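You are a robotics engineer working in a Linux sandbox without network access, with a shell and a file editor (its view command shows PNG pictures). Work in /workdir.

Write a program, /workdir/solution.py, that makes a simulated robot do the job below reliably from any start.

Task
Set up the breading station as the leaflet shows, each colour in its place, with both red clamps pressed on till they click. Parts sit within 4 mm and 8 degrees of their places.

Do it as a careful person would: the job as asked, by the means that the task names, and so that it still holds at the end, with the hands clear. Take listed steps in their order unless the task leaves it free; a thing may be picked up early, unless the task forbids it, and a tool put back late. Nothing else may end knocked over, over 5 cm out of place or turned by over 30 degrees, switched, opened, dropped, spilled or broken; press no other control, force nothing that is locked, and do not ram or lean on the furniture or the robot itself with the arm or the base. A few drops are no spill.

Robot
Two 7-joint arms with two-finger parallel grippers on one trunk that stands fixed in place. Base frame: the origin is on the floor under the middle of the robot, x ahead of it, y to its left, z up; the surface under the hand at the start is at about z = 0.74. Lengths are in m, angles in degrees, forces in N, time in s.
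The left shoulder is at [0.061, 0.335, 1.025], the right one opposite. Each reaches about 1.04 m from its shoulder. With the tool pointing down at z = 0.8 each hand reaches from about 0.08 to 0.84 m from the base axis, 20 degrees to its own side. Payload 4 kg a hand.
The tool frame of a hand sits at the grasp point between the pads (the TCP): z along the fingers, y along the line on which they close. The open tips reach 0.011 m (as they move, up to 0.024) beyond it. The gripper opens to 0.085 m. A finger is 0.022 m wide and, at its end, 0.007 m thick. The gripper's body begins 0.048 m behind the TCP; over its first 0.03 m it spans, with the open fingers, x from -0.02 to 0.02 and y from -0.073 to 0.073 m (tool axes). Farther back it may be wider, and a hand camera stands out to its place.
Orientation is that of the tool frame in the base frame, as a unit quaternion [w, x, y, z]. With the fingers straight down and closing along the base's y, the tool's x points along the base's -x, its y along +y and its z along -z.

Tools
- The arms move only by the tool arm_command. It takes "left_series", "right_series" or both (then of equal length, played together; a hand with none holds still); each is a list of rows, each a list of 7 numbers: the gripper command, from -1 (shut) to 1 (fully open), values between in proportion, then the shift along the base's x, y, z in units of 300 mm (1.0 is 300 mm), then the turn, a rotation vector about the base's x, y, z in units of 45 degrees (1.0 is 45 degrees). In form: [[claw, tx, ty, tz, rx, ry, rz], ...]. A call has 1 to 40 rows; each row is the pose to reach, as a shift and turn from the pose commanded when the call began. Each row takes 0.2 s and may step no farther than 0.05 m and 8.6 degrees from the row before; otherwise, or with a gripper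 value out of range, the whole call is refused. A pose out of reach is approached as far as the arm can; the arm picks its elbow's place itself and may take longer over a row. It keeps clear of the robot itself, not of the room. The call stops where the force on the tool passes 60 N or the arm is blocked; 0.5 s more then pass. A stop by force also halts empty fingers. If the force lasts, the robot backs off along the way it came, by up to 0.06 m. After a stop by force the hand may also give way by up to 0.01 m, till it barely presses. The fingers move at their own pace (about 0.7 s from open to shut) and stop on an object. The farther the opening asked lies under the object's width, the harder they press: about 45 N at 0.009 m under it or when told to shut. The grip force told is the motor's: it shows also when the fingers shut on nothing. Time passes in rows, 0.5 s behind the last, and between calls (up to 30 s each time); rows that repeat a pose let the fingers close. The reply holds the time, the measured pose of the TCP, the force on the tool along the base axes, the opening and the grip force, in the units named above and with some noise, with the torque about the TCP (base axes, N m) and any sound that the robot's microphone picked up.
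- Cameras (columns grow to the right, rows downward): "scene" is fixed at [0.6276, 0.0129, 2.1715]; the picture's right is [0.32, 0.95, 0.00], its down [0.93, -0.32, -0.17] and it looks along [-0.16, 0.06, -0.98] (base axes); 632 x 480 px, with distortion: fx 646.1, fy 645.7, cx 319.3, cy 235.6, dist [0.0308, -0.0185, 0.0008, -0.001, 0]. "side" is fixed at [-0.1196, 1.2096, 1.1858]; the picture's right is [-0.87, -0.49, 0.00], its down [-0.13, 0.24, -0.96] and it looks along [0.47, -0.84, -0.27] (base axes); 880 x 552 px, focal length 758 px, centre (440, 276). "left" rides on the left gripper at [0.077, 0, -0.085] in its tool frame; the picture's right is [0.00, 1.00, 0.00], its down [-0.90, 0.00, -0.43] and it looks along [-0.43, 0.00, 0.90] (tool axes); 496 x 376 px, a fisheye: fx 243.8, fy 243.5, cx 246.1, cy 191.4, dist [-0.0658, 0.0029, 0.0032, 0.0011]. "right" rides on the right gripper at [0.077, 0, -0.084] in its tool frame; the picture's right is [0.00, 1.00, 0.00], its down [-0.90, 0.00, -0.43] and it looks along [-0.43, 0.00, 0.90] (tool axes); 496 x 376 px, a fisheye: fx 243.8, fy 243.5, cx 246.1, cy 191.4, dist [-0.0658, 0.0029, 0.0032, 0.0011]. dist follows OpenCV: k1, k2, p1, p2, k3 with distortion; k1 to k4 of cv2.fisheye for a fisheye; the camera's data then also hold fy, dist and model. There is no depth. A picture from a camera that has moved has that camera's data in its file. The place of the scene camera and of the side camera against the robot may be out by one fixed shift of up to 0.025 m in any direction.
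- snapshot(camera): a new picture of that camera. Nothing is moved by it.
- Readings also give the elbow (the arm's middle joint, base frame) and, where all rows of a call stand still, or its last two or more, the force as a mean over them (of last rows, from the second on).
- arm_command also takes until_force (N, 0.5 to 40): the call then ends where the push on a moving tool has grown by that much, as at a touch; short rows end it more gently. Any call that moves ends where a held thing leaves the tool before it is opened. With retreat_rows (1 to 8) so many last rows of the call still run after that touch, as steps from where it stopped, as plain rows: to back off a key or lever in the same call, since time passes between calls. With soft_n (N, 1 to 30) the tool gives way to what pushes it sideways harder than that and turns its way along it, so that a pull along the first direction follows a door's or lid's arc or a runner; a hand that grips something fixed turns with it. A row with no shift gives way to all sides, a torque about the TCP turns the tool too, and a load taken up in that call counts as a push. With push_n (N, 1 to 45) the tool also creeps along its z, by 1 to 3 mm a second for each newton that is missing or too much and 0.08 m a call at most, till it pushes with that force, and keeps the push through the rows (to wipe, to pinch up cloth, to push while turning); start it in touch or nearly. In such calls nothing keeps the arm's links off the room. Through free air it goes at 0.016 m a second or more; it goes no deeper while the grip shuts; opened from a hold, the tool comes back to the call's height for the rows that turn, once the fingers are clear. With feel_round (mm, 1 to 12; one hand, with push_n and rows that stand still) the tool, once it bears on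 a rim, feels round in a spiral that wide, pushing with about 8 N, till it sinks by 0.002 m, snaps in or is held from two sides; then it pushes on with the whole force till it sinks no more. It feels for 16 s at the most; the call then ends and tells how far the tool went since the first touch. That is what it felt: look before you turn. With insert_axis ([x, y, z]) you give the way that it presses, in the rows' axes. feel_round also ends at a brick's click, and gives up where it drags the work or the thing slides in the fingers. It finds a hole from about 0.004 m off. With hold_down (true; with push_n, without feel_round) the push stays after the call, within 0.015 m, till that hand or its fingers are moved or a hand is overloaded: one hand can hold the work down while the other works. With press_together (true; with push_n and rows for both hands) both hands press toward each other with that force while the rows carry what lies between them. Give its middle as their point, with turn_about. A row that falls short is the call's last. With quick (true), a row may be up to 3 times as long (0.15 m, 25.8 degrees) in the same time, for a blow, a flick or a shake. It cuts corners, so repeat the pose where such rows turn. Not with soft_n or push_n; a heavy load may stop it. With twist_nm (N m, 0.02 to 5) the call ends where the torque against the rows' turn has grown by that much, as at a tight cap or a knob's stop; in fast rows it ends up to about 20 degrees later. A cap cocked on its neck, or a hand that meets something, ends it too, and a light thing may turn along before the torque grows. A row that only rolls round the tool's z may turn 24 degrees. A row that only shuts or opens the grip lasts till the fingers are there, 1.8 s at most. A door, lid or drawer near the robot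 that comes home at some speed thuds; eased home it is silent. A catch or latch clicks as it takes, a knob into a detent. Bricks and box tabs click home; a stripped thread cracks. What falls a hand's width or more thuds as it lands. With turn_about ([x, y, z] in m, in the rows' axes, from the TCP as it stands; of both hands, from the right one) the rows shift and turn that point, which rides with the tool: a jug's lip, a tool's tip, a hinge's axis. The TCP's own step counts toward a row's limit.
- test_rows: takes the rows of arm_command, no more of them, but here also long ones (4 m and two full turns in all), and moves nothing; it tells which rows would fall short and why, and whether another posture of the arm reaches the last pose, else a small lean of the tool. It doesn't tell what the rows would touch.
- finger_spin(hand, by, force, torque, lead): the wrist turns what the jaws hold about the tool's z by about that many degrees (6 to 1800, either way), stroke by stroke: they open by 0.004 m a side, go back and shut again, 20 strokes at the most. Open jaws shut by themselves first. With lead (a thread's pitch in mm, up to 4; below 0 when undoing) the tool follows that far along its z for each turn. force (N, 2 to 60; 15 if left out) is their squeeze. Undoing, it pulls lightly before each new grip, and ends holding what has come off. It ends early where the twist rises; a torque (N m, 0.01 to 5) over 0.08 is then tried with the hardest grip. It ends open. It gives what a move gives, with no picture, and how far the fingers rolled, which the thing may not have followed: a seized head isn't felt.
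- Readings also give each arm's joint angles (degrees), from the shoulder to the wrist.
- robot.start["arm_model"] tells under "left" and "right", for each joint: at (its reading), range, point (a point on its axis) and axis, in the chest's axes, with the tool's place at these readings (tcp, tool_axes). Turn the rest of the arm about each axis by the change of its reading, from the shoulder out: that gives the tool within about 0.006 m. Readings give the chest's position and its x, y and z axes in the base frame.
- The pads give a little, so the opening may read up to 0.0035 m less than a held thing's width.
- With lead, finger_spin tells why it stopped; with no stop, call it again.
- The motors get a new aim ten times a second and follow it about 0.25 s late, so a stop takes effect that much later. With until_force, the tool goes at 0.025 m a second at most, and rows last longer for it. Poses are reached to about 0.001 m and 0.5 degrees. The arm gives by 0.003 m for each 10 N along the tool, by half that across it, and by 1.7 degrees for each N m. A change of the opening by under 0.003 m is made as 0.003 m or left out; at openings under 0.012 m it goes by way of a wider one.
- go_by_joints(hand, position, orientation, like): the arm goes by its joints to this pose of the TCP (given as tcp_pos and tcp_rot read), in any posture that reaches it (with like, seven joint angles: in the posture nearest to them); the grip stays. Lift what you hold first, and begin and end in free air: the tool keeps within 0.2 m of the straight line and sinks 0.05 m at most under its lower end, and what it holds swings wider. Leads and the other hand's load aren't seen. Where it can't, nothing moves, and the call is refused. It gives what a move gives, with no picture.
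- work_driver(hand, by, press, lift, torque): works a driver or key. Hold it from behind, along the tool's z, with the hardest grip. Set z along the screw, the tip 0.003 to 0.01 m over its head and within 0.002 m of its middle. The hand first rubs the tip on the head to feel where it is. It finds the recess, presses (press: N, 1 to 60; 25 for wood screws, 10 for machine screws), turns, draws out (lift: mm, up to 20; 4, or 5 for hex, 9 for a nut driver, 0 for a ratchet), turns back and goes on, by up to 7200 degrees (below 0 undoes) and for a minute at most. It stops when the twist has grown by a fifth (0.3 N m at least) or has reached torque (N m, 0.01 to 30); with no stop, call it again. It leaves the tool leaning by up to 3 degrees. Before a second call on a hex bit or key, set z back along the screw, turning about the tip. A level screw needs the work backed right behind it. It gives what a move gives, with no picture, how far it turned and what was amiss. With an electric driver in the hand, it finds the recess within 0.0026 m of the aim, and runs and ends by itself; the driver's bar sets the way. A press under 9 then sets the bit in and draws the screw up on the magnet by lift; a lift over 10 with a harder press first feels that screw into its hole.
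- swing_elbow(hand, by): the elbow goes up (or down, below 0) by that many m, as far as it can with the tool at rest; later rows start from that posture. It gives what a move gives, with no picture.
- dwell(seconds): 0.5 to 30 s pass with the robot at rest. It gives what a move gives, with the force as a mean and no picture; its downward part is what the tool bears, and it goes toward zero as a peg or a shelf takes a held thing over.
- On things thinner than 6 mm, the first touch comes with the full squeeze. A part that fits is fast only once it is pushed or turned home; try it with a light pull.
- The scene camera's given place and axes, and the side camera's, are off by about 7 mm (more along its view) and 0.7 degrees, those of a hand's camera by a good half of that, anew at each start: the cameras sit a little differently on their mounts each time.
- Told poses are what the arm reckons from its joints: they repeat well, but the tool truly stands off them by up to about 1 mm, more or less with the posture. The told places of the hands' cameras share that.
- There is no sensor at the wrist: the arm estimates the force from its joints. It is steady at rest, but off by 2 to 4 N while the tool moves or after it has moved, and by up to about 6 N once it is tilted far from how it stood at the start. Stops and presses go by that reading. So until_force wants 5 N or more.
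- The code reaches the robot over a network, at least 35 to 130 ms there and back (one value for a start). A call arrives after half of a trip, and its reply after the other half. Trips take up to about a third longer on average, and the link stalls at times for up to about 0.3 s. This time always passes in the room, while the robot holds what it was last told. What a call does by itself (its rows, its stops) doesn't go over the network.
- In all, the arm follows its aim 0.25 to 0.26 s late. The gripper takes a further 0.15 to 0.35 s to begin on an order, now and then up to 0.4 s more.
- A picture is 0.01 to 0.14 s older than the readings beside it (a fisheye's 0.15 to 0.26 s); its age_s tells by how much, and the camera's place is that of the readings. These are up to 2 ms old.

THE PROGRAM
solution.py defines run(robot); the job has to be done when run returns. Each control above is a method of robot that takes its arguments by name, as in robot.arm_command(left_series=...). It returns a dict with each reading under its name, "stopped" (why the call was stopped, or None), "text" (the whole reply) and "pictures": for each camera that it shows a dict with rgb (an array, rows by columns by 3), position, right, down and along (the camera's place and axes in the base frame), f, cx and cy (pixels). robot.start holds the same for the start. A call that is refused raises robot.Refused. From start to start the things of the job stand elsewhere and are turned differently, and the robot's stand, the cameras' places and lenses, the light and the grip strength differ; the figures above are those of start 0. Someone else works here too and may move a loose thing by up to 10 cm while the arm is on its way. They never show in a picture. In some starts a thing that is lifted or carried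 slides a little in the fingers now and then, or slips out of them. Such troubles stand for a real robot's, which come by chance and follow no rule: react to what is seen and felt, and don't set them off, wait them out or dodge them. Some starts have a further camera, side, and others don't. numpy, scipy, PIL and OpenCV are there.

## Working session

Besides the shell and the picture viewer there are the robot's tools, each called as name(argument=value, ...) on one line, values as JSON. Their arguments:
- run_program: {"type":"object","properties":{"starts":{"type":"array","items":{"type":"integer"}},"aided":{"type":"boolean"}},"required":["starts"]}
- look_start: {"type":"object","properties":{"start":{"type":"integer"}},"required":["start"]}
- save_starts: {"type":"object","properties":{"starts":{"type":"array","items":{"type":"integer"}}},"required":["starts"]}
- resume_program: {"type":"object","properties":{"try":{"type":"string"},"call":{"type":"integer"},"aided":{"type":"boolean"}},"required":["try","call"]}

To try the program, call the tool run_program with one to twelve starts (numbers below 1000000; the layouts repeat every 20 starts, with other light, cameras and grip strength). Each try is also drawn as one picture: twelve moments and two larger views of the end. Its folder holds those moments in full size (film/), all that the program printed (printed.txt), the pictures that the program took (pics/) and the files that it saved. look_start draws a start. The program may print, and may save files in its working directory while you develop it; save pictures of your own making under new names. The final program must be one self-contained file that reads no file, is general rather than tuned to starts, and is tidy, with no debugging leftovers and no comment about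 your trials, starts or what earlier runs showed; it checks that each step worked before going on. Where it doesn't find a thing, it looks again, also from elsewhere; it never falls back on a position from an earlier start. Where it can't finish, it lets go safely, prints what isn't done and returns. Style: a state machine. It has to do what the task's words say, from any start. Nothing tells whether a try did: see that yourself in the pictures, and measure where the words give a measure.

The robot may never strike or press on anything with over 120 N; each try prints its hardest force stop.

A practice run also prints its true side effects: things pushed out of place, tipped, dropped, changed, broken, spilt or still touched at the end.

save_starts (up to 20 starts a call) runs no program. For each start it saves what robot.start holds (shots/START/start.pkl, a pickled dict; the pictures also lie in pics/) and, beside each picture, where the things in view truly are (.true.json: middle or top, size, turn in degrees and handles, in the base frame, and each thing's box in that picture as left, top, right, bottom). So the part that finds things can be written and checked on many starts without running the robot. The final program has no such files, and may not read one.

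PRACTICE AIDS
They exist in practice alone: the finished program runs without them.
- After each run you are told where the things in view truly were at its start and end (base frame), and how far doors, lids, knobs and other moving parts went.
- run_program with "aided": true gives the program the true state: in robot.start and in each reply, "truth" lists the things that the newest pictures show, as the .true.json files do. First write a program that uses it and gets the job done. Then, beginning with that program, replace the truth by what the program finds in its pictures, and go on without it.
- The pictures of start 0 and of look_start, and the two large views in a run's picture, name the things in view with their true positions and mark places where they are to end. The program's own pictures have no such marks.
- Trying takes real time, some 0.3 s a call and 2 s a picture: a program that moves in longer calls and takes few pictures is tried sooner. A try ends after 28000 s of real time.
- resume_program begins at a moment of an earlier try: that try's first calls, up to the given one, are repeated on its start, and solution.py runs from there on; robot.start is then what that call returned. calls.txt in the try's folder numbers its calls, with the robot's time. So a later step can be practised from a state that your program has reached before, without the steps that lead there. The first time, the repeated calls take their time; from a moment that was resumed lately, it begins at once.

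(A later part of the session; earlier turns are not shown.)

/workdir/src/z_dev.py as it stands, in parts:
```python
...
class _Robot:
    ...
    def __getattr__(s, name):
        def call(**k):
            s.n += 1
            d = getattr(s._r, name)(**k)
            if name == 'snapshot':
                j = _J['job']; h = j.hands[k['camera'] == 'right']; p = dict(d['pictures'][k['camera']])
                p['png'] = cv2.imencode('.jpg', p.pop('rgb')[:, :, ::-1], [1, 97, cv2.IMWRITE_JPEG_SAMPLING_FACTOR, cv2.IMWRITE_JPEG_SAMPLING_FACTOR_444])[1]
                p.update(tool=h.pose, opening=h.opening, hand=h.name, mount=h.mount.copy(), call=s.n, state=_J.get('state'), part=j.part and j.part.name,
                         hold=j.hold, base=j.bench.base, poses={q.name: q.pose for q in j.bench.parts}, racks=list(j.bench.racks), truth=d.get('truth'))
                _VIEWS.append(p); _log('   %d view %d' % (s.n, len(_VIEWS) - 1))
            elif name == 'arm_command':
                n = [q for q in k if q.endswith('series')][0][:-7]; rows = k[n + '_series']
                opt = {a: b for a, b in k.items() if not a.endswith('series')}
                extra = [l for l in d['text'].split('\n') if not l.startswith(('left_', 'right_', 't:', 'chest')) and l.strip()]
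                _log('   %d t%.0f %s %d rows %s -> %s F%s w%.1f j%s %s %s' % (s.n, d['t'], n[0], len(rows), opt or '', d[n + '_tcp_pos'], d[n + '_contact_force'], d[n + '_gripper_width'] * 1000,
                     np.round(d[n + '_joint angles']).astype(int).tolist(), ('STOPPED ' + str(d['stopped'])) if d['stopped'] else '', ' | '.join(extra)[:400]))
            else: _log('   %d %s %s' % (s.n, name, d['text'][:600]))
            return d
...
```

View /workdir/runs/005_start0/film.png

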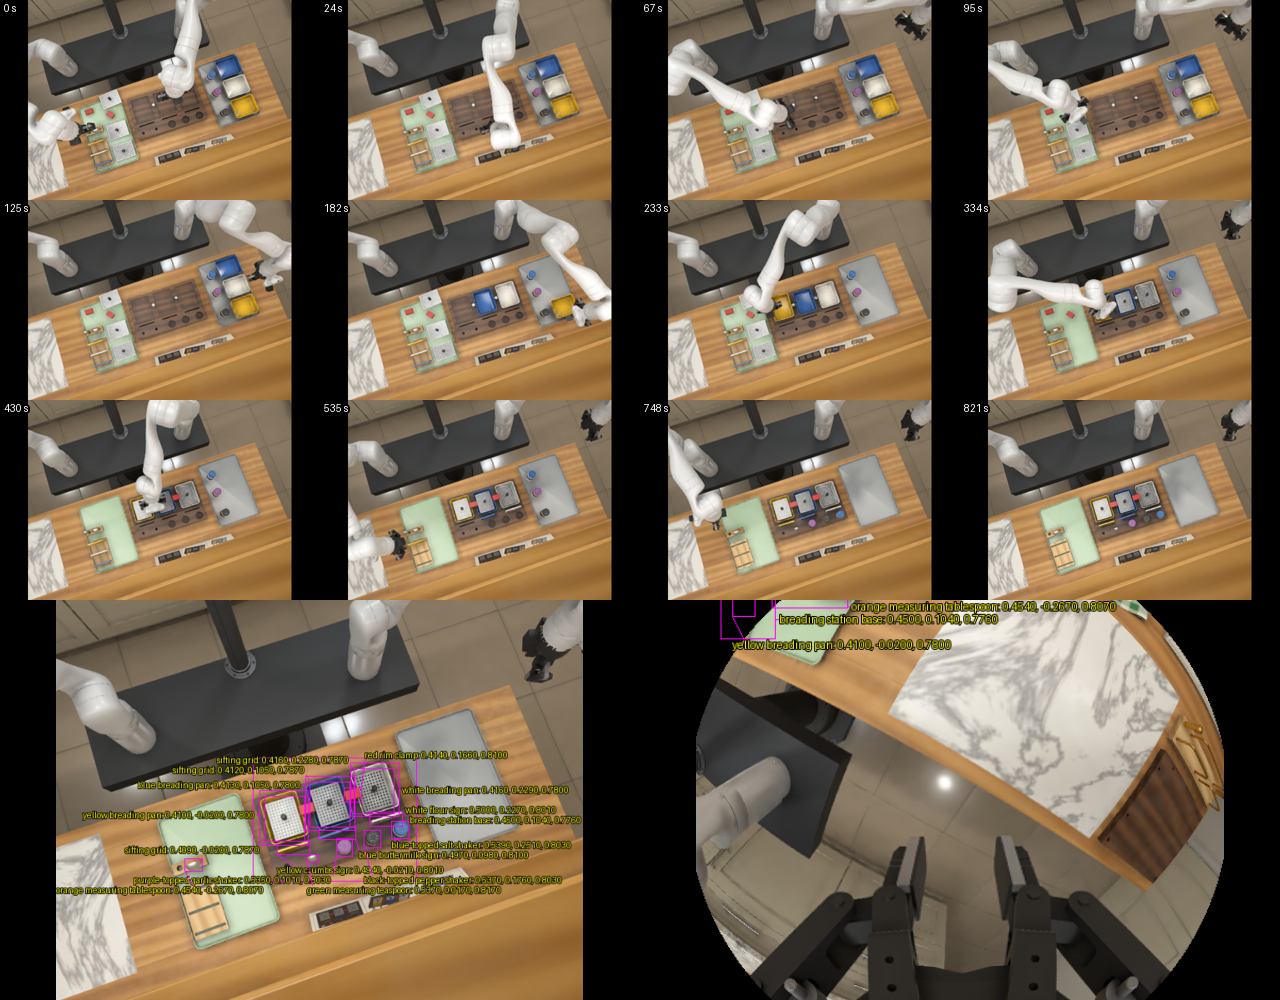

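```bash
cd /workdir/runs/005_start0; ls; wc log.txt; cut -c1-330 log.txt | sed -n 1,175p
```

```text
calls.txt
film
film.png
log.txt
pics
printed.txt
solution.py
views.pkl
  738 14444 76853 log.txt
== survey  real 0
   1 t6 r 24 rows  -> [0.2995, -0.6198, 1.05] F[0.0, 1.6, 0.6] w85.2 j[-94, 18, -57, 94, 15, 77, 75]  right joints allow a turn about the tool's z of: [260.0, -150.0]
   2 t8 l 9 rows  -> [0.4881, 0.0437, 0.992] F[-1.2, -0.5, -2.1] w85.2 j[14, 39, -25, 65, 2, 85, 118]  left joints allow a turn about the tool's z of: [90.0, -330.0]
   3 view 0
   find base [449.9 103.2 741.3] h-91.0 l0.0 sup 0.96 n 414 col 0.95 merit 0.94 [0. 0. 0.] [0. 0. 0.]
   4 t11 l 10 rows  -> [0.3571, 0.0711, 0.9373] F[-0.7, -0.6, 0.5] w85.2 j[35, 17, -22, 112, 27, 51, 89]  left joints allow a turn about the tool's z of: [130.0, -320.0]
   5 view 1
   6 t14 l 10 rows  -> [0.4725, -0.0037, 0.9098] F[-1.0, 0.1, 1.4] w85.2 j[16, 48, -27, 68, 0, 77, 116]  left joints allow a turn about the tool's z of: [90.0, -330.0]
   7 view 2
   8 t17 l 13 rows  -> [0.4502, 0.1352, 0.9101] F[0.4, -0.1, -1.5] w85.2 j[-7, 26, -22, 109, -22, 43, 95]  left joints allow a turn about the tool's z of: [160.0, -300.0]
   9 view 3
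   10 t21 l 15 rows  -> [0.4284, 0.2294, 0.9105] F[-1.8, -0.8, -1.5] w85.2 j[32, 10, 20, 130, -11, 21, 12]  left joints allow a turn about the tool's z of: [250.0, -250.0]
   11 view 4
   12 t24 l 11 rows  -> [0.5479, 0.1024, 0.937] F[-1.7, 0.4, 0.2] w85.2 j[30, 47, 20, 58, -18, 92, -12]  left joints allow a turn about the tool's z of: [210.0, -180.0]
   13 view 5
   14 t27 l 11 rows  -> [0.4353, -0.0138, 0.9101] F[-1.2, -0.4, -0.5] w85.2 j[75, 36, 38, 92, -8, 54, -68]  left joints allow a turn about the tool's z of: [290.0, -150.0]
   15 view 6
   16 t30 l 15 rows  -> [0.4573, 0.1871, 0.9097] F[0.1, -0.8, -0.2] w85.2 j[64, 44, 58, 92, -18, 73, -108]  left joints allow a turn about the tool's z of: [360.0, -110.0]
   17 view 7
   18 t33 l 8 rows  -> [0.4406, 0.1413, 0.93] F[0.0, 0.4, -0.4] w85.2 j[64, 30, 56, 102, -28, 63, -103]  left joints allow a turn about the tool's z of: [360.0, -110.0]
   19 view 8
   find base [449.2 103.9 740.0] h-91.4 l0.1 sup 0.95 n 3413 col 0.91 merit 0.90 [3.34 0.83 1.03] [ 5.2 -6.9  5.5]
   20 t40 l 24 rows  -> [0.4149, 0.3524, 0.9357] F[-0.2, -0.2, -1.5] w85.2 j[11, 12, 27, 118, -19, 49, 82]  left joints allow a turn about the tool's z of: [100.0, -310.0]
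   21 t42 l 8 rows  -> [0.4108, 0.3987, 0.9379] F[-0.3, -1.4, -1.2] w85.2 j[-4, 17, 22, 110, -20, 61, 125]  left joints allow a turn about the tool's z of: [60.0, -350.0]
   22 view 9
   23 t46 l 15 rows  -> [0.4149, 0.5028, 0.9374] F[-0.6, -0.2, -0.7] w85.2 j[-1, 16, 40, 115, -26, 48, 70]  left joints allow a turn about the tool's z of: [120.0, -290.0]
   24 view 10
   25 t49 l 15 rows  -> [0.5529, 0.508, 0.9375] F[-1.5, 0.3, -0.6] w85.2 j[21, 39, 61, 92, -33, 59, -13]  left joints allow a turn about the tool's z of: [260.0, -190.0]
   26 view 11
   27 t52 l 11 rows  -> [0.5483, 0.4093, 0.937] F[0.6, -0.3, -0.2] w85.2 j[36, 50, 75, 85, -37, 77, -69]  left joints allow a turn about the tool's z of: [320.0, -120.0]
   28 view 12
   identify white pan [456.3 494.7 744.1] h0.1 l0.0; blue pan [343.3 494.7 743.6] h-0.1 l1.4; yellow pan [570.3 494.9 744.4] h0.1 l0.1; grid for the white pan ?; grid for the blue pan ?; grid for the yellow pan ?; left clamp ?; right clamp ?; white sign ?; blue sign ?; yellow sign ?; blue shaker [359.7 383.1 745.4] h-2.9 l0.9; b
   29 t61 l 17 rows  -> [0.2999, 0.6201, 1.0503] F[0.8, 0.2, -1.3] w85.2 j[8, 24, 84, 96, -24, 82, -41]  left joints allow a turn about the tool's z of: [240.0, -170.0]
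   30 t67 r 28 rows  -> [0.4632, 0.0063, 0.9359] F[-0.2, -1.0, -0.2] w85.2 j[11, 35, -34, 88, 7, 54, -124]  right joints allow a turn about the tool's z of: [100.0, -340.0]
   31 view 13
   32 t70 r 10 rows  -> [0.4378, 0.0102, 0.9105] F[-0.3, 1.9, -0.1] w85.2 j[43, 44, -19, 74, 30, 81, -138]  right joints allow a turn about the tool's z of: [100.0, -340.0]
   33 view 14
   34 t73 r 13 rows  -> [0.4179, 0.1104, 0.9103] F[-0.2, 0.3, -1.1] w85.2 j[47, 41, -28, 84, 49, 64, -106]  right joints allow a turn about the tool's z of: [120.0, -290.0]
   35 view 15
   36 t76 r 14 rows  -> [0.4374, 0.2026, 0.9094] F[-1.1, 2.5, 0.2] w85.2 j[29, 51, -53, 77, 52, 55, -34]  right joints allow a turn about the tool's z of: [210.0, -220.0]
   37 view 16
   38 t79 r 10 rows  -> [0.4141, 0.1216, 0.9361] F[-1.0, 2.2, 0.1] w85.2 j[40, 60, -52, 44, 45, 104, 5]  right joints allow a turn about the tool's z of: [190.0, -180.0]
   39 view 17
   40 t82 r 11 rows  -> [0.451, -0.0191, 0.9097] F[0.5, 0.2, 1.0] w85.2 j[-9, 56, -77, 91, 46, 67, 38]  right joints allow a turn about the tool's z of: [290.0, -150.0]
   41 view 18
   42 t85 r 14 rows  -> [0.4175, 0.1507, 0.91] F[1.6, 2.2, 0.3] w85.2 j[28, 73, -80, 40, 50, 102, 103]  right joints allow a turn about the tool's z of: [300.0, -70.0]
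   43 view 19
   44 t87 r 8 rows  -> [0.41, 0.1017, 0.9282] F[-0.9, 3.4, -1.1] w85.2 j[20, 62, -80, 71, 60, 90, 94]  right joints allow a turn about the tool's z of: [340.0, -80.0]
   45 view 20
   find base [449.9 104.0 739.6] h-91.3 l0.1 sup 0.93 n 3096 col 0.96 merit 0.91 [-0.61 -0.63  1.09] [-0.4 -0.6 -0.3]
   46 t95 r 24 rows  -> [0.41, -0.13, 0.9345] F[-0.3, 3.4, 0.2] w85.2 j[-12, 27, -58, 110, 31, 53, -37]  right joints allow a turn about the tool's z of: [170.0, -250.0]
   47 t100 r 20 rows  -> [0.4098, -0.3008, 0.9369] F[-0.5, 0.9, -0.8] w85.2 j[-5, 18, -25, 111, 22, 60, -125]  right joints allow a turn about the tool's z of: [60.0, -350.0]
   48 view 21
   49 t103 r 15 rows  -> [0.4153, -0.1983, 0.9379] F[-0.8, 1.6, -0.2] w85.2 j[-8, 17, -44, 116, 29, 48, -72]  right joints allow a turn about the tool's z of: [120.0, -290.0]
   50 view 22
   51 t107 r 15 rows  -> [0.5529, -0.1917, 0.937] F[-0.7, 2.6, 0.8] w85.2 j[-26, 43, -64, 92, 38, 60, 11]  right joints allow a turn about the tool's z of: [270.0, -190.0]
   52 view 23
   53 t110 r 11 rows  -> [0.5483, -0.2906, 0.9376] F[0.5, 2.4, 0.5] w85.2 j[-39, 56, -79, 83, 44, 80, 66]  right joints allow a turn about the tool's z of: [320.0, -120.0]
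   54 view 24
   identify white pan [456.3 494.7 744.1] h0.1 l0.0; blue pan [343.3 494.7 743.6] h-0.1 l1.4; yellow pan [570.3 494.9 744.4] h0.1 l0.1; grid for the white pan [299.8 -166.5 746.7] h4.1 l0.4; grid for the blue pan [584.6 -178.4 744.7] h0.0 l0.1; grid for the yellow pan [470.7 -178.4 744.8] h-0.0 l0.4; left clamp [379.5 -190.3 743
== choose  real 148
   plan white pan left cost 0.70 grasp [0.0 62.1 49.5] h180 l5 goal [-124.0 -37.0 20.0] h0.0 l0.0
== approach white pan real 148
   55 t118 r 20 rows  -> [0.3003, -0.6197, 1.0501] F[1.4, 1.0, -0.9] w85.2 j[-103, 28, -80, 93, 28, 82, 36]  right joints allow a turn about the tool's z of: [240.0, -170.0]
   56 t124 l 22 rows  -> [0.4562, 0.5626, 0.9127] F[-1.5, 1.0, -0.5] w20.4 j[-9, 33, 38, 94, -26, 65, 55]  left joints allow a turn about the tool's z of: [200.0, -260.0]
   57 view 25
   track white pan [456.2 494.4 744.3] h0.3 l0.4 sup 0.97 n 128 col 0.80 merit 0.87
   58 t125 l 4 rows  -> [0.4562, 0.5636, 0.8635] F[-1.1, 0.3, 0.9] w20.4 j[-11, 37, 35, 97, -29, 59, 58]  left joints allow a turn about the tool's z of: [200.0, -260.0]
   59 view 26
   track white pan [456.1 494.5 744.1] h0.2 l0.3 sup 0.86 n 118 col 0.76 merit 0.75
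== grasp white pan real 163
   60 t126 l 3 rows  -> [0.4555, 0.5603, 0.8281] F[-0.4, -0.6, 0.6] w20.4 j[-12, 40, 34, 100, -32, 54, 61]  left joints allow a turn about the tool's z of: [200.0, -260.0]
   61 t129 l 10 rows {'until_force': 8} -> [0.4565, 0.5565, 0.793] F[-1.3, -0.3, 0.6] w20.4 j[-13, 43, 31, 101, -35, 49, 62]  left joints allow a turn about the tool's z of: [200.0, -260.0]
   62 t131 l 6 rows  -> [0.4564, 0.5565, 0.7931] F[-1.4, -0.7, -0.1] w2.8 j[-13, 44, 31, 101, -35, 50, 62]  left joints allow a turn about the tool's z of: [200.0, -260.0]
   63 t134 l 8 rows  -> [0.4564, 0.5569, 0.8235] F[-0.3, 0.2, -3.7] w2.8 j[-11, 41, 34, 100, -33, 53, 61]  left joints allow a turn about the tool's z of: [200.0, -260.0]
   64 view 27
   hold True shift [-0.7 -0.7  0.3] turn [ 0.2 -0.1 -0. ] best [455.9 495.1 774.0] h0.2 l0.3 sup 0.95 n 88 col 0.76 merit 0.83
== carry white pan real 176
   65 t139 l 21 rows  -> [0.4769, 0.2273, 0.8589] F[-2.2, -1.0, -1.4] w2.8 j[20, 32, 12, 101, -9, 53, 87]  left joints allow a turn about the tool's z of: [160.0, -310.0]
   66 view 28
   hold True shift [-1.4 -0.2  0.6] turn [ 0.3 -0.2  0. ] best [415.0 230.0 808.6] h-91.4 l0.3 sup 0.95 n 91 col 0.97 merit 0.93
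   base [449.0 104.2 739.7] h-91.4 l0.1 sup 0.95 n 233 col 0.86 merit 0.88
   67 t140 l 5 rows  -> [0.477, 0.2258, 0.8249] F[-1.4, -0.2, -0.1] w2.8 j[22, 36, 12, 102, -10, 48, 88]  left joints allow a turn about the tool's z of: [150.0, -310.0]
   68 view 29
   hold True shift [-1.6 -0.1  0.8] turn [ 0.3 -0.2 -0. ] best [414.3 229.6 773.5] h-91.3 l0.8 sup 0.96 n 91 col 1.00 merit 0.96
   base [448.9 104.5 739.9] h-91.4 l0.1 sup 0.96 n 168 col 0.70 merit 0.80
== insert white pan real 187
   69 t141 l 2 rows  -> [0.477, 0.2255, 0.8236] F[-1.6, 0.5, -0.7] w2.8 j[21, 36, 12, 102, -11, 48, 88]  left joints allow a turn about the tool's z of: [150.0, -310.0]
   70 t144 l 8 rows {'until_force': 8} -> [0.4772, 0.2265, 0.8102] F[-1.0, 1.2, -0.5] w2.8 j[21, 38, 12, 103, -11, 46, 88]  left joints allow a turn about the tool's z of: [150.0, -310.0]
== release white pan real 191
   71 t146 l 6 rows  -> [0.4772, 0.2265, 0.8102] F[-1.2, 1.4, 0.2] w20.8 j[21, 38, 12, 103, -11, 46, 88]  left joints allow a turn about the tool's z of: [150.0, -310.0]
   72 t147 l 3 rows  -> [0.4794, 0.227, 0.8302] F[-0.6, 0.4, -1.9] w20.8 j[21, 36, 12, 102, -10, 49, 88]  left joints allow a turn about the tool's z of: [150.0, -310.0]
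   73 t148 l 4 rows  -> [0.4837, 0.2268, 0.8802] F[-0.9, -0.3, -1.0] w20.8 j[21, 31, 12, 98, -8, 57, 86]  left joints allow a turn about the tool's z of: [160.0, -310.0]
== inspect white pan real 196
   74 view 30
   base [449.2 103.9 739.8] h-91.4 l0.1 sup 0.97 n 224 col 0.53 merit 0.70
   track white pan [416.1 228.6 760.3] h-91.4 l0.1 sup 0.98 n 101 col 0.90 merit 0.93
## white pan: 1.0 mm and 0.1 degrees from its place
== choose white pan real 196
   plan blue pan left cost 1.08 grasp [0.0 62.1 49.5] h180 l5 goal [0.0 -37.0 20.0] h0.0 l0.0
== approach blue pan real 197
   75 t153 l 18 rows  -> [0.3407, 0.5615, 0.9124] F[-0.6, -1.2, -1.2] w20.8 j[-12, 22, 41, 112, -22, 56, 65]  left joints allow a turn about the tool's z of: [210.0, -290.0]
   76 view 31
   track blue pan [342.3 494.0 744.5] h0.2 l0.2 sup 0.85 n 125 col 0.99 merit 0.85
   77 t154 l 4 rows  -> [0.3415, 0.5622, 0.8639] F[-0.9, 0.0, 0.7] w20.8 j[-15, 28, 38, 115, -26, 50, 69]  left joints allow a turn about the tool's z of: [210.0, -290.0]
   78 view 32
   track blue pan [342.0 493.4 744.3] h0.2 l0.5 sup 0.84 n 117 col 0.99 merit 0.83
== grasp blue pan real 203
   79 t155 l 3 rows  -> [0.3421, 0.5597, 0.8282] F[-1.3, 0.7, 0.9] w20.8 j[-17, 32, 36, 117, -32, 45, 73]  left joints allow a turn about the tool's z of: [200.0, -290.0]
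   80 t158 l 10 rows {'until_force': 8} -> [0.3415, 0.5563, 0.793] F[-0.5, 0.2, -0.4] w20.8 j[-20, 36, 32, 119, -36, 39, 78]  left joints allow a turn about the tool's z of: [200.0, -290.0]
   81 t160 l 6 rows  -> [0.3416, 0.5563, 0.7931] F[-0.7, 0.3, -0.2] w2.8 j[-20, 36, 32, 119, -36, 39, 78]  left joints allow a turn about the tool's z of: [200.0, -290.0]
   82 t162 l 8 rows  -> [0.342, 0.5563, 0.8229] F[-1.4, 0.5, -3.8] w2.8 j[-18, 32, 35, 118, -32, 44, 74]  left joints allow a turn about the tool's z of: [200.0, -290.0]
   83 view 33
   hold True shift [-0.4 -0.3  1.6] turn [-0.3  0.1 -0. ] best [341.7 493.5 772.9] h0.0 l1.0 sup 0.76 n 90 col 1.00 merit 0.76
== carry blue pan real 214
   84 t168 l 24 rows  -> [0.4738, 0.1029, 0.8611] F[-0.9, 0.2, -0.7] w2.8 j[33, 36, 10, 93, -9, 56, 71]  left joints allow a turn about the tool's z of: [160.0, -290.0]
   85 view 34
   hold True shift [-0.9 -0.4  1.9] turn [-0.2 -0.4 -0.2] best [412.2 105.3 809.5] h-91.2 l0.4 sup 0.89 n 90 col 1.00 merit 0.89
   base [449.4 104.2 739.9] h-91.4 l0.1 sup 0.97 n 206 col 0.65 merit 0.78
   86 t170 l 5 rows  -> [0.4736, 0.1024, 0.8259] F[-0.7, -0.4, 0.2] w2.8 j[34, 39, 10, 95, -11, 51, 73]  left joints allow a turn about the tool's z of: [160.0, -290.0]
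   87 view 35
   hold True shift [-0.6 -0.3  1.3] turn [-0.2 -0.5 -0.1] best [411.5 104.9 774.1] h-91.2 l0.7 sup 0.83 n 90 col 1.00 merit 0.83
   base [449.5 104.3 740.0] h-91.4 l0.1 sup 0.94 n 149 col 0.38 merit 0.58
== insert blue pan real 225
   88 t171 l 2 rows  -> [0.4751, 0.1035, 0.8238] F[-1.1, -0.4, -1.8] w2.8 j[32, 40, 9, 94, -11, 51, 74]  left joints allow a turn about the tool's z of: [160.0, -290.0]
   89 t173 l 8 rows {'until_force': 8} -> [0.4742, 0.1034, 0.8115] F[-1.6, 0.4, -0.3] w2.8 j[33, 41, 9, 95, -11, 50, 73]  left joints allow a turn about the tool's z of: [160.0, -290.0]
== release blue pan real 231
   90 t175 l 6 rows  -> [0.4741, 0.1034, 0.8116] F[-1.3, 0.2, 1.1] w20.8 j[33, 41, 9, 95, -11, 49, 73]  left joints allow a turn about the tool's z of: [160.0, -290.0]
   91 t176 l 3 rows  -> [0.4759, 0.1026, 0.8312] F[-1.2, 0.7, -1.8] w20.8 j[33, 39, 10, 94, -10, 52, 73]  left joints allow a turn about the tool's z of: [160.0, -290.0]
   92 t178 l 4 rows  -> [0.4796, 0.1037, 0.8815] F[-1.2, 0.1, -0.8] w20.8 j[33, 35, 10, 90, -9, 60, 72]  left joints allow a turn about the tool's z of: [160.0, -290.0]
== inspect blue pan real 238
   93 view 36
   base [449.1 103.9 740.0] h-91.4 l0.1 sup 0.95 n 231 col 0.48 merit 0.66
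   track blue pan [412.4 104.9 760.3] h-91.2 l0.3 sup 0.92 n 102 col 1.00 merit 0.92
## blue pan: 0.5 mm and 0.4 degrees from its place
== choose blue pan real 239
   plan yellow pan left cost 0.06 grasp [49.6 -0.0 49.5] h90 l5 goal [124.0 -37.0 20.0] h0.0 l0.0
== approach yellow pan real 239
   94 t182 l 19 rows  -> [0.6258, 0.4949, 0.9133] F[-0.6, 0.4, -1.0] w20.8 j[-10, 48, 14, 58, -9, 79, 112]  left joints allow a turn about the tool's z of: [80.0, -310.0]
   95 view 37
   track yellow pan [572.6 495.9 743.7] h-0.2 l3.5 sup 0.84 n 121 col 0.86 merit 0.78
   96 t184 l 4 rows  -> [0.6211, 0.4936, 0.8661] F[-1.4, -0.2, -0.1] w20.8 j[-9, 47, 14, 69, -9, 66, 112]  left joints allow a turn about the tool's z of: [100.0, -320.0]
   97 view 38
   track yellow pan [571.4 496.6 743.0] h0.0 l2.0 sup 0.78 n 113 col 0.85 merit 0.72
== grasp yellow pan real 248
   98 t185 l 3 rows  -> [0.6226, 0.4949, 0.8282] F[0.0, 0.1, 1.2] w20.8 j[-9, 51, 13, 68, -9, 64, 112]  left joints allow a turn about the tool's z of: [100.0, -320.0]
   99 t187 l 9 rows {'until_force': 8} -> [0.6191, 0.4954, 0.7937] F[-0.2, 1.1, 0.7] w20.8 j[-9, 54, 13, 70, -9, 61, 111]  left joints allow a turn about the tool's z of: [100.0, -320.0]
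   100 t190 l 6 rows  -> [0.6191, 0.4954, 0.7937] F[-0.1, 1.1, 0.8] w0.0 j[-9, 54, 13, 70, -9, 61, 111]  left joints allow a turn about the tool's z of: [100.0, -320.0]
   101 t192 l 8 rows  -> [0.6194, 0.4953, 0.824] F[-1.0, 0.9, -1.9] w0.0 j[-8, 52, 14, 69, -9, 64, 112]  left joints allow a turn about the tool's z of: [100.0, -320.0]
   102 view 39
   hold False shift [-0.  -0.8 -0. ] turn [0.3 0.1 0. ] best [571.9 499.3 772.9] h-0.3 l5.5 sup 0.22 n 79 col 0.61 merit 0.17
   103 t194 l 6 rows  -> [0.6193, 0.4952, 0.8239] F[-1.0, 0.8, -1.9] w20.8 j[-8, 52, 14, 69, -9, 64, 112]  left joints allow a turn about the tool's z of: [100.0, -320.0]
   104 t196 l 5 rows  -> [0.6241, 0.4936, 0.8937] F[-1.0, 0.4, -0.6] w20.8 j[-9, 48, 14, 63, -8, 74, 111]  left joints allow a turn about the tool's z of: [90.0, -310.0]
## yellow pan: not in the fingers
== search yellow pan real 265
   105 t198 l 9 rows  -> [0.5021, 0.4409, 0.9374] F[-1.3, -0.3, -1.1] w20.8 j[-15, 28, 10, 92, -17, 65, 118]  left joints allow a turn about the tool's z of: [130.0, -340.0]
   106 view 40
   107 t202 l 15 rows  -> [0.5067, 0.5458, 0.9375] F[-0.8, -1.1, -0.2] w20.8 j[-12, 27, 28, 97, -27, 54, 66]  left joints allow a turn about the tool's z of: [190.0, -270.0]
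   108 view 41
   109 t205 l 15 rows  -> [0.6438, 0.5509, 0.9369] F[-2.7, -0.8, -1.1] w20.8 j[7, 48, 51, 69, -32, 68, -20]  left joints allow a turn about the tool's z of: [240.0, -170.0]
   110 view 42
   111 t208 l 12 rows  -> [0.6396, 0.4518, 0.9374] F[-0.6, 0.0, -0.3] w20.8 j[19, 56, 64, 60, -36, 86, -79]  left joints allow a turn about the tool's z of: [290.0, -110.0]
   112 view 43
   identify yellow pan [520.2 473.0 744.3] h0.4 l0.2; grid for the white pan [299.8 -166.5 746.7] h4.1 l0.4; grid for the blue pan [584.6 -178.4 744.7] h0.0 l0.1; grid for the yellow pan [470.7 -178.4 744.8] h-0.0 l0.4; left clamp [379.5 -190.3 743.8] h37.7 l1.8; right clamp [327.9 -292.6 743.9] h90.5 l1.1; white sign [556.0 -29
== choose yellow pan real 280
   plan yellow pan left cost 0.06 grasp [49.6 -0.0 49.5] h90 l5 goal [124.0 -37.0 20.0] h0.0 l0.0
== approach yellow pan real 280
   113 t214 l 24 rows  -> [0.5899, 0.4693, 0.9189] F[-1.0, -0.1, -0.1] w20.8 j[-5, 41, 22, 73, -18, 72, 77]  left joints allow a turn about the tool's z of: [150.0, -280.0]
   114 t217 l 9 rows  -> [0.5763, 0.4731, 0.9134] F[-0.8, -0.1, -0.4] w20.8 j[-8, 41, 13, 73, -7, 73, 110]  left joints allow a turn about the tool's z of: [100.0, -320.0]
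   115 view 44
   track yellow pan [522.7 474.2 743.4] h0.0 l3.0 sup 0.79 n 121 col 0.95 merit 0.77
   116 t218 l 4 rows  -> [0.5721, 0.4721, 0.8648] F[0.3, 0.7, 0.4] w20.8 j[-7, 41, 13, 82, -9, 60, 112]  left joints allow a turn about the tool's z of: [110.0, -330.0]
   117 view 45
   track yellow pan [521.1 474.7 742.5] h0.2 l1.9 sup 0.79 n 112 col 0.85 merit 0.73
== grasp yellow pan real 293
```

```bash
cd /workdir; sed -i "s/and l.strip()\]/and l.strip() and 'joints allow' not in l]/" src/z_dev.py; cd runs/005_start0; sed -E 's/ *(\| )?(left|right) joints allow[^]]*\]//; s/ j\[[^]]*\]//' log.txt > l2.txt; awk '/== approach grid for the white/,/== approach blue sign/' l2.txt | grep -vE '^ +[0-9]+ view|^ +[0-9]+ t[0-9]+ . [0-9]+ rows  -> [^|]*w[0-9.]+ *$' | cut -c1-420
```

```text
== approach grid for the white pan real 327
   track grid for the white pan [298.7 -166.0 746.7] h4.1 l0.1 sup 1.00 n 280 col 1.00 merit 1.00
   track grid for the white pan [299.0 -166.2 747.0] h4.1 l0.1 sup 0.95 n 273 col 0.98 merit 0.94
== grasp grid for the white pan real 339
   138 t254 l 9 rows {'until_force': 8} -> [0.3015, -0.1672, 0.7938] F[-0.5, -0.3, 1.6] w32.0
   hold True shift [-0.6 -0.4  0. ] turn [-0.2 -0.1 -0.1] best [299.1 -166.0 776.6] h4.4 l0.3 sup 0.92 n 199 col 0.80 merit 0.82
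== carry grid for the white pan real 353
   hold True shift [-0.2  0.2 -0.4] turn [-0.2  0.3  0.1] best [415.8 229.5 841.3] h88.4 l0.6 sup 0.96 n 198 col 0.85 merit 0.88
   base [449.4 103.7 740.1] h-91.4 l0.1 sup 0.95 n 272 col 0.65 merit 0.77
   hold True shift [ 0.1 -0.2 -0.2] turn [-0.2 -0.2  0.2] best [414.6 228.9 805.4] h88.8 l0.7 sup 0.93 n 198 col 0.85 merit 0.86
   base [449.4 103.4 740.1] h-91.3 l0.1 sup 0.97 n 270 col 0.75 merit 0.84
== insert grid for the white pan real 366
   147 t271 l 19 rows {'until_force': 8} -> [0.4169, 0.2301, 0.8121] F[-1.1, 1.6, 5.6] w14.0
== release grid for the white pan real 376
== inspect grid for the white pan real 382
   base [449.2 103.9 740.1] h-91.3 l0.1 sup 0.96 n 278 col 0.50 merit 0.68
   track grid for the white pan [415.3 228.2 764.3] h88.2 l0.0 sup 1.00 n 252 col 0.90 merit 0.94
## grid for the white pan: 1.6 mm and 0.5 degrees from its place
== choose grid for the white pan real 382
   plan grid for the blue pan right cost 0.14 grasp [0.0 -0.0 47.6] h180 l0 goal [0.0 -37.0 22.6] h180.0 l0.0
== approach grid for the blue pan real 383
   track grid for the blue pan [585.0 -178.2 744.4] h0.0 l0.2 sup 1.00 n 281 col 0.91 merit 0.95
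   track grid for the blue pan [584.7 -178.4 744.6] h0.0 l0.2 sup 1.00 n 275 col 1.00 merit 1.00
== grasp grid for the blue pan real 394
   158 t292 r 9 rows {'until_force': 8} -> [0.585, -0.1784, 0.7918] F[-1.0, 1.0, -0.4] w32.0
   hold True shift [-0.3  0.1 -0.3] turn [-0.3 -0.1  0.2] best [584.8 -178.5 774.5] h0.0 l0.2 sup 0.97 n 196 col 0.88 merit 0.90
== carry grid for the blue pan real 404
   hold True shift [-1.2  1.  -0.3] turn [-0.2 -0.2  0.3] best [412.9 104.4 841.0] h88.9 l0.3 sup 0.96 n 194 col 0.86 merit 0.88
   base [449.9 103.7 740.0] h-91.4 l0.1 sup 0.99 n 198 col 0.56 merit 0.74
   hold True shift [-1.2  1.  -0.6] turn [ 0.  -0.   0.1] best [412.8 104.1 806.1] h88.4 l0.3 sup 0.94 n 194 col 0.84 merit 0.86
   base [450.2 103.8 740.1] h-91.4 l0.1 sup 0.96 n 189 col 0.43 merit 0.63
== insert grid for the blue pan real 413
   167 t308 r 19 rows {'until_force': 8} -> [0.4117, 0.106, 0.8121] F[-0.7, 1.8, 3.4] w14.0
== release grid for the blue pan real 421
== inspect grid for the blue pan real 427
   base [449.9 104.4 740.0] h-91.4 l0.1 sup 0.98 n 227 col 0.50 merit 0.70
   track grid for the blue pan [412.3 105.3 764.6] h88.7 l0.2 sup 1.00 n 275 col 0.96 merit 0.98
## grid for the blue pan: 2.1 mm and 0.3 degrees from its place
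== choose grid for the blue pan real 428
   plan grid for the yellow pan right cost 0.17 grasp [0.0 -0.0 47.6] h120 l0 goal [124.0 -37.0 22.6] h180.0 l0.0
== approach grid for the yellow pan real 429
   track grid for the yellow pan [471.0 -178.0 744.2] h-0.0 l0.4 sup 0.99 n 281 col 1.00 merit 0.99
   track grid for the yellow pan [470.8 -178.2 744.2] h-0.1 l0.4 sup 1.00 n 279 col 0.96 merit 0.97
== grasp grid for the yellow pan real 438
   177 t324 r 9 rows {'until_force': 8} -> [0.4705, -0.1778, 0.7918] F[2.5, 2.3, -2.1] w32.4
   hold True shift [ 0.4 -0.5 -0.4] turn [-0.1 -0.4  0.6] best [472.1 -177.5 774.9] h-0.3 l0.3 sup 0.98 n 204 col 0.80 merit 0.88
== carry grid for the yellow pan real 448
   hold True shift [ 0.8  0.5 -0.3] turn [-0.3 -0.2  0.5] best [410.8 -19.8 840.0] h88.5 l0.3 sup 0.98 n 204 col 0.85 merit 0.90
   base [449.8 103.6 740.0] h-91.3 l0.1 sup 0.97 n 163 col 0.60 merit 0.75
   hold True shift [ 0.9  0.3 -0.9] turn [-0.2  0.   0.5] best [409.2 -19.6 805.6] h89.0 l0.3 sup 0.95 n 205 col 0.87 merit 0.88
   base [449.6 103.4 740.0] h-91.3 l0.1 sup 0.98 n 134 col 0.55 merit 0.73
== insert grid for the yellow pan real 460
   186 t341 r 19 rows {'until_force': 8} -> [0.4088, -0.0205, 0.8119] F[1.2, 2.9, 0.5] w14.0 STOPPED stopped in row 18 (right hand): the force on the tool changed by as much as was asked; the commanded pose now lies on the row's line, as far along as the tool got | stopped in row 18 (right hand): the force on the tool changed by as much as was asked; the commanded pose now lies on the row's line, as far along as the 
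== release grid for the yellow pan real 469
== inspect grid for the yellow pan real 474
   base [449.6 103.4 740.0] h-91.3 l0.1 sup 0.99 n 144 col 0.39 merit 0.62
   track grid for the yellow pan [409.7 -20.3 764.7] h88.4 l0.1 sup 1.00 n 279 col 0.96 merit 0.97
## grid for the yellow pan: 2.4 mm and 0.3 degrees from its place
== choose grid for the yellow pan real 475
   plan left clamp left cost 0.58 grasp [0.0 -0.0 30.1] h180 l0 goal [-62.0 -37.0 60.0] h180.0 l0.0
== approach left clamp real 475
   track left clamp [379.1 -189.9 745.3] h37.0 l1.6 sup 1.00 n 42 col 1.00 merit 1.00
   track left clamp [379.4 -189.7 745.4] h37.5 l1.3 sup 1.00 n 42 col 1.00 merit 1.00
== grasp left clamp real 493
   197 t365 l 9 rows {'until_force': 8} -> [0.3798, -0.19, 0.7756] F[-0.2, 0.0, 1.1] w39.6
   hold True shift [-0.3  0.1  0. ] turn [-1.6 -0.9 -0.5] best [379.2 -190.1 775.1] h38.0 l0.7 sup 0.96 n 25 col 0.98 merit 0.59
== carry left clamp real 505
   hold True shift [-0.2  0.7  1. ] turn [-2.6 -2.5 -1.3] best [414.7 165.7 852.5] h89.7 l2.2 sup 0.89 n 33 col 1.00 merit 0.74
   base [449.1 103.9 740.0] h-91.4 l0.1 sup 0.97 n 226 col 1.00 merit 0.97
   hold True shift [1.3 0.5 0.6] turn [-2.7 -6.  -0.9] best [414.1 166.5 817.8] h89.7 l7.4 sup 0.72 n 34 col 1.00 merit 0.61
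   base [449.2 103.9 739.9] h-91.4 l0.1 sup 1.00 n 187 col 0.56 merit 0.74
== insert left clamp real 519
   206 t379 l 9 rows {'until_force': 8} -> [0.4143, 0.1649, 0.8349] F[-1.3, 2.6, 2.3] w26.0 STOPPED stopped in row 7 (left hand): the force on the tool changed by as much as was asked; the commanded pose now lies on the row's line, as far along as the tool got | stopped in row 7 (left hand): the force on the tool changed by as much as was asked; the commanded pose now lies on the row's line, as far along as the tool 
   207 t388 l 3 rows {'push_n': 40, 'feel_round': 4, 'insert_axis': [0, 0, -1]} -> [0.4138, 0.167, 0.8321] F[-0.7, 1.0, -0.5] w26.0 STOPPED stopped in row 3 (left hand): it sank and bears again, or is held from two sides; the commanded pose is now the measured one | the left tool went since the first touch: [-0.0003, 0.0023, -0.0022] | heard: snap | stopped in row 3 (left hand): it sank and bears again, or is held fr
== release left clamp real 554
== inspect left clamp real 558
   base [449.3 103.7 739.9] h-91.4 l0.1 sup 0.99 n 208 col 0.44 merit 0.66
   track left clamp [413.8 166.7 800.6] h86.9 l0.2 sup 0.82 n 42 col 1.00 merit 0.82
## left clamp: 0.7 mm and 1.7 degrees from its place
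== choose left clamp real 559
   plan right clamp left cost 1.09 grasp [-0.0 -0.0 28.6] h90 l0 goal [62.0 -37.0 60.0] h180.0 l0.0
== approach right clamp real 559
   track right clamp [327.0 -291.9 744.0] h89.7 l0.6 sup 1.00 n 42 col 1.00 merit 1.00
   track right clamp [327.4 -292.2 744.5] h89.9 l0.2 sup 1.00 n 42 col 1.00 merit 1.00
== grasp right clamp real 567
   217 t404 l 10 rows {'until_force': 8} -> [0.3275, -0.2929, 0.7724] F[-1.0, 0.7, 0.9] w54.4
   hold True shift [ 0.2 -0.6 -1.2] turn [-0.2 -0.1 -0. ] best [327.2 -292.1 775.7] h90.6 l8.6 sup 0.88 n 36 col 1.00 merit 0.79
== carry right clamp real 579
   hold True shift [ 1.8 -0.4 -1.5] turn [-0.9 -8.5 -0.6] best [409.2 41.7 852.8] h89.2 l8.2 sup 0.87 n 36 col 1.00 merit 0.79
   base [449.1 104.0 739.9] h-91.3 l0.1 sup 0.96 n 240 col 0.37 merit 0.58
   hold True shift [ 1.8  0.1 -1.7] turn [-0.8 -6.7 -0.5] best [411.4 43.1 819.7] h89.3 l4.5 sup 0.84 n 36 col 1.00 merit 0.75
   base [449.0 103.5 740.0] h-91.3 l0.1 sup 0.99 n 227 col 0.10 merit 0.32
== insert right clamp real 589
   226 t417 l 9 rows {'until_force': 8} -> [0.4082, 0.0419, 0.8322] F[-0.5, 1.0, 1.4] w40.0 STOPPED stopped in row 7 (left hand): the force on the tool changed by as much as was asked; the commanded pose now lies on the row's line, as far along as the tool got | stopped in row 7 (left hand): the force on the tool changed by as much as was asked; the commanded pose now lies on the row's line, as far along as the tool 
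   227 t430 l 3 rows {'push_n': 40, 'feel_round': 4, 'insert_axis': [0, 0, -1]} -> [0.4096, 0.0423, 0.8283] F[0.7, 1.8, -0.8] w40.0 STOPPED stopped in row 3 (left hand): it sank and bears again, or is held from two sides; the commanded pose is now the measured one | the left tool went since the first touch: [0.0015, 0.0006, -0.004] | heard: snap | stopped in row 3 (left hand): it sank and bears again, or is held from
== release right clamp real 628
== inspect right clamp real 636
   base [449.3 104.0 740.0] h-91.3 l0.1 sup 0.97 n 264 col 0.41 merit 0.62
   track right clamp [411.3 42.8 801.7] h87.6 l0.4 sup 1.00 n 42 col 1.00 merit 1.00
## right clamp: 1.9 mm and 1.2 degrees from its place
== choose right clamp real 636
   plan white sign right cost 0.62 grasp [-5.0 0.0 86.7] h0 l20 goal [-124.0 48.0 20.0] h180.0 l0.0
== approach white sign real 637
   track white sign [556.3 -291.7 743.8] h90.0 l0.2 sup 0.98 n 54 col 0.94 merit 0.95
   track white sign [556.6 -289.8 743.5] h90.1 l1.2 sup 0.85 n 54 col 0.91 merit 0.81
== grasp white sign real 654
   238 t451 r 9 rows {'until_force': 8} -> [0.5558, -0.2965, 0.8299] F[-0.1, 1.9, 0.0] w22.8
   hold True shift [-1.6 -0.8  0.7] turn [-0.1 -0.   0.1] best [557.2 -288.0 766.7] h89.9 l0.9 sup 0.81 n 43 col 0.58 merit 0.62
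== carry white sign real 669
   hold True shift [ 0.9 -0.4 -2. ] turn [-0.1  1.  -0.2] best [500.1 222.7 821.3] h89.0 l1.2 sup 0.94 n 42 col 0.78 merit 0.83
   base [449.7 104.6 740.0] h-91.5 l0.1 sup 0.94 n 107 col 0.43 merit 0.62
   hold True shift [ 1.9 -0.6 -3.9] turn [ 0.2  1.4 -0.1] best [501.3 224.3 786.6] h88.5 l0.7 sup 0.93 n 43 col 0.84 merit 0.86
   base [449.8 104.6 740.0] h-91.5 l0.1 sup 0.91 n 102 col 0.50 merit 0.64
== insert white sign real 685
   247 t466 r 12 rows {'until_force': 8} -> [0.5011, 0.2259, 0.8654] F[0.2, 4.1, 0.9] w4.8 STOPPED stopped in row 6 (right hand): the force on the tool changed by as much as was asked; the commanded pose now lies on the row's line, as far along as the tool got | stopped in row 6 (right hand): the force on the tool changed by as much as was asked; the commanded pose now lies on the row's line, as far along as the tool
   248 t478 r 3 rows {'push_n': 8, 'feel_round': 4, 'insert_axis': [0, 0, -1]} -> [0.4987, 0.223, 0.8459] F[-1.0, 1.5, 0.3] w4.8 STOPPED stopped in row 3 (right hand): it sank and bears again, or is held from two sides; the commanded pose is now the measured one | the right tool went since the first touch: [-0.0022, -0.0031, -0.0195] | stopped in row 3 (right hand): it sank and bears again, or is held from two sides;
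== release white sign real 733
== inspect white sign real 742
   base [449.8 104.7 740.0] h-91.6 l0.1 sup 0.84 n 135 col 0.44 merit 0.56
   track white sign [501.8 227.4 761.1] h88.6 l0.6 sup 0.99 n 54 col 0.96 merit 0.97
## white sign: 1.2 mm and 0.6 degrees from its place
== choose white sign real 743
   plan blue sign right cost 0.11 grasp [-0.0 0.0 87.6] h0 l0 goal [0.0 48.0 20.0] h180.0 l0.0
== approach blue sign real 743
```

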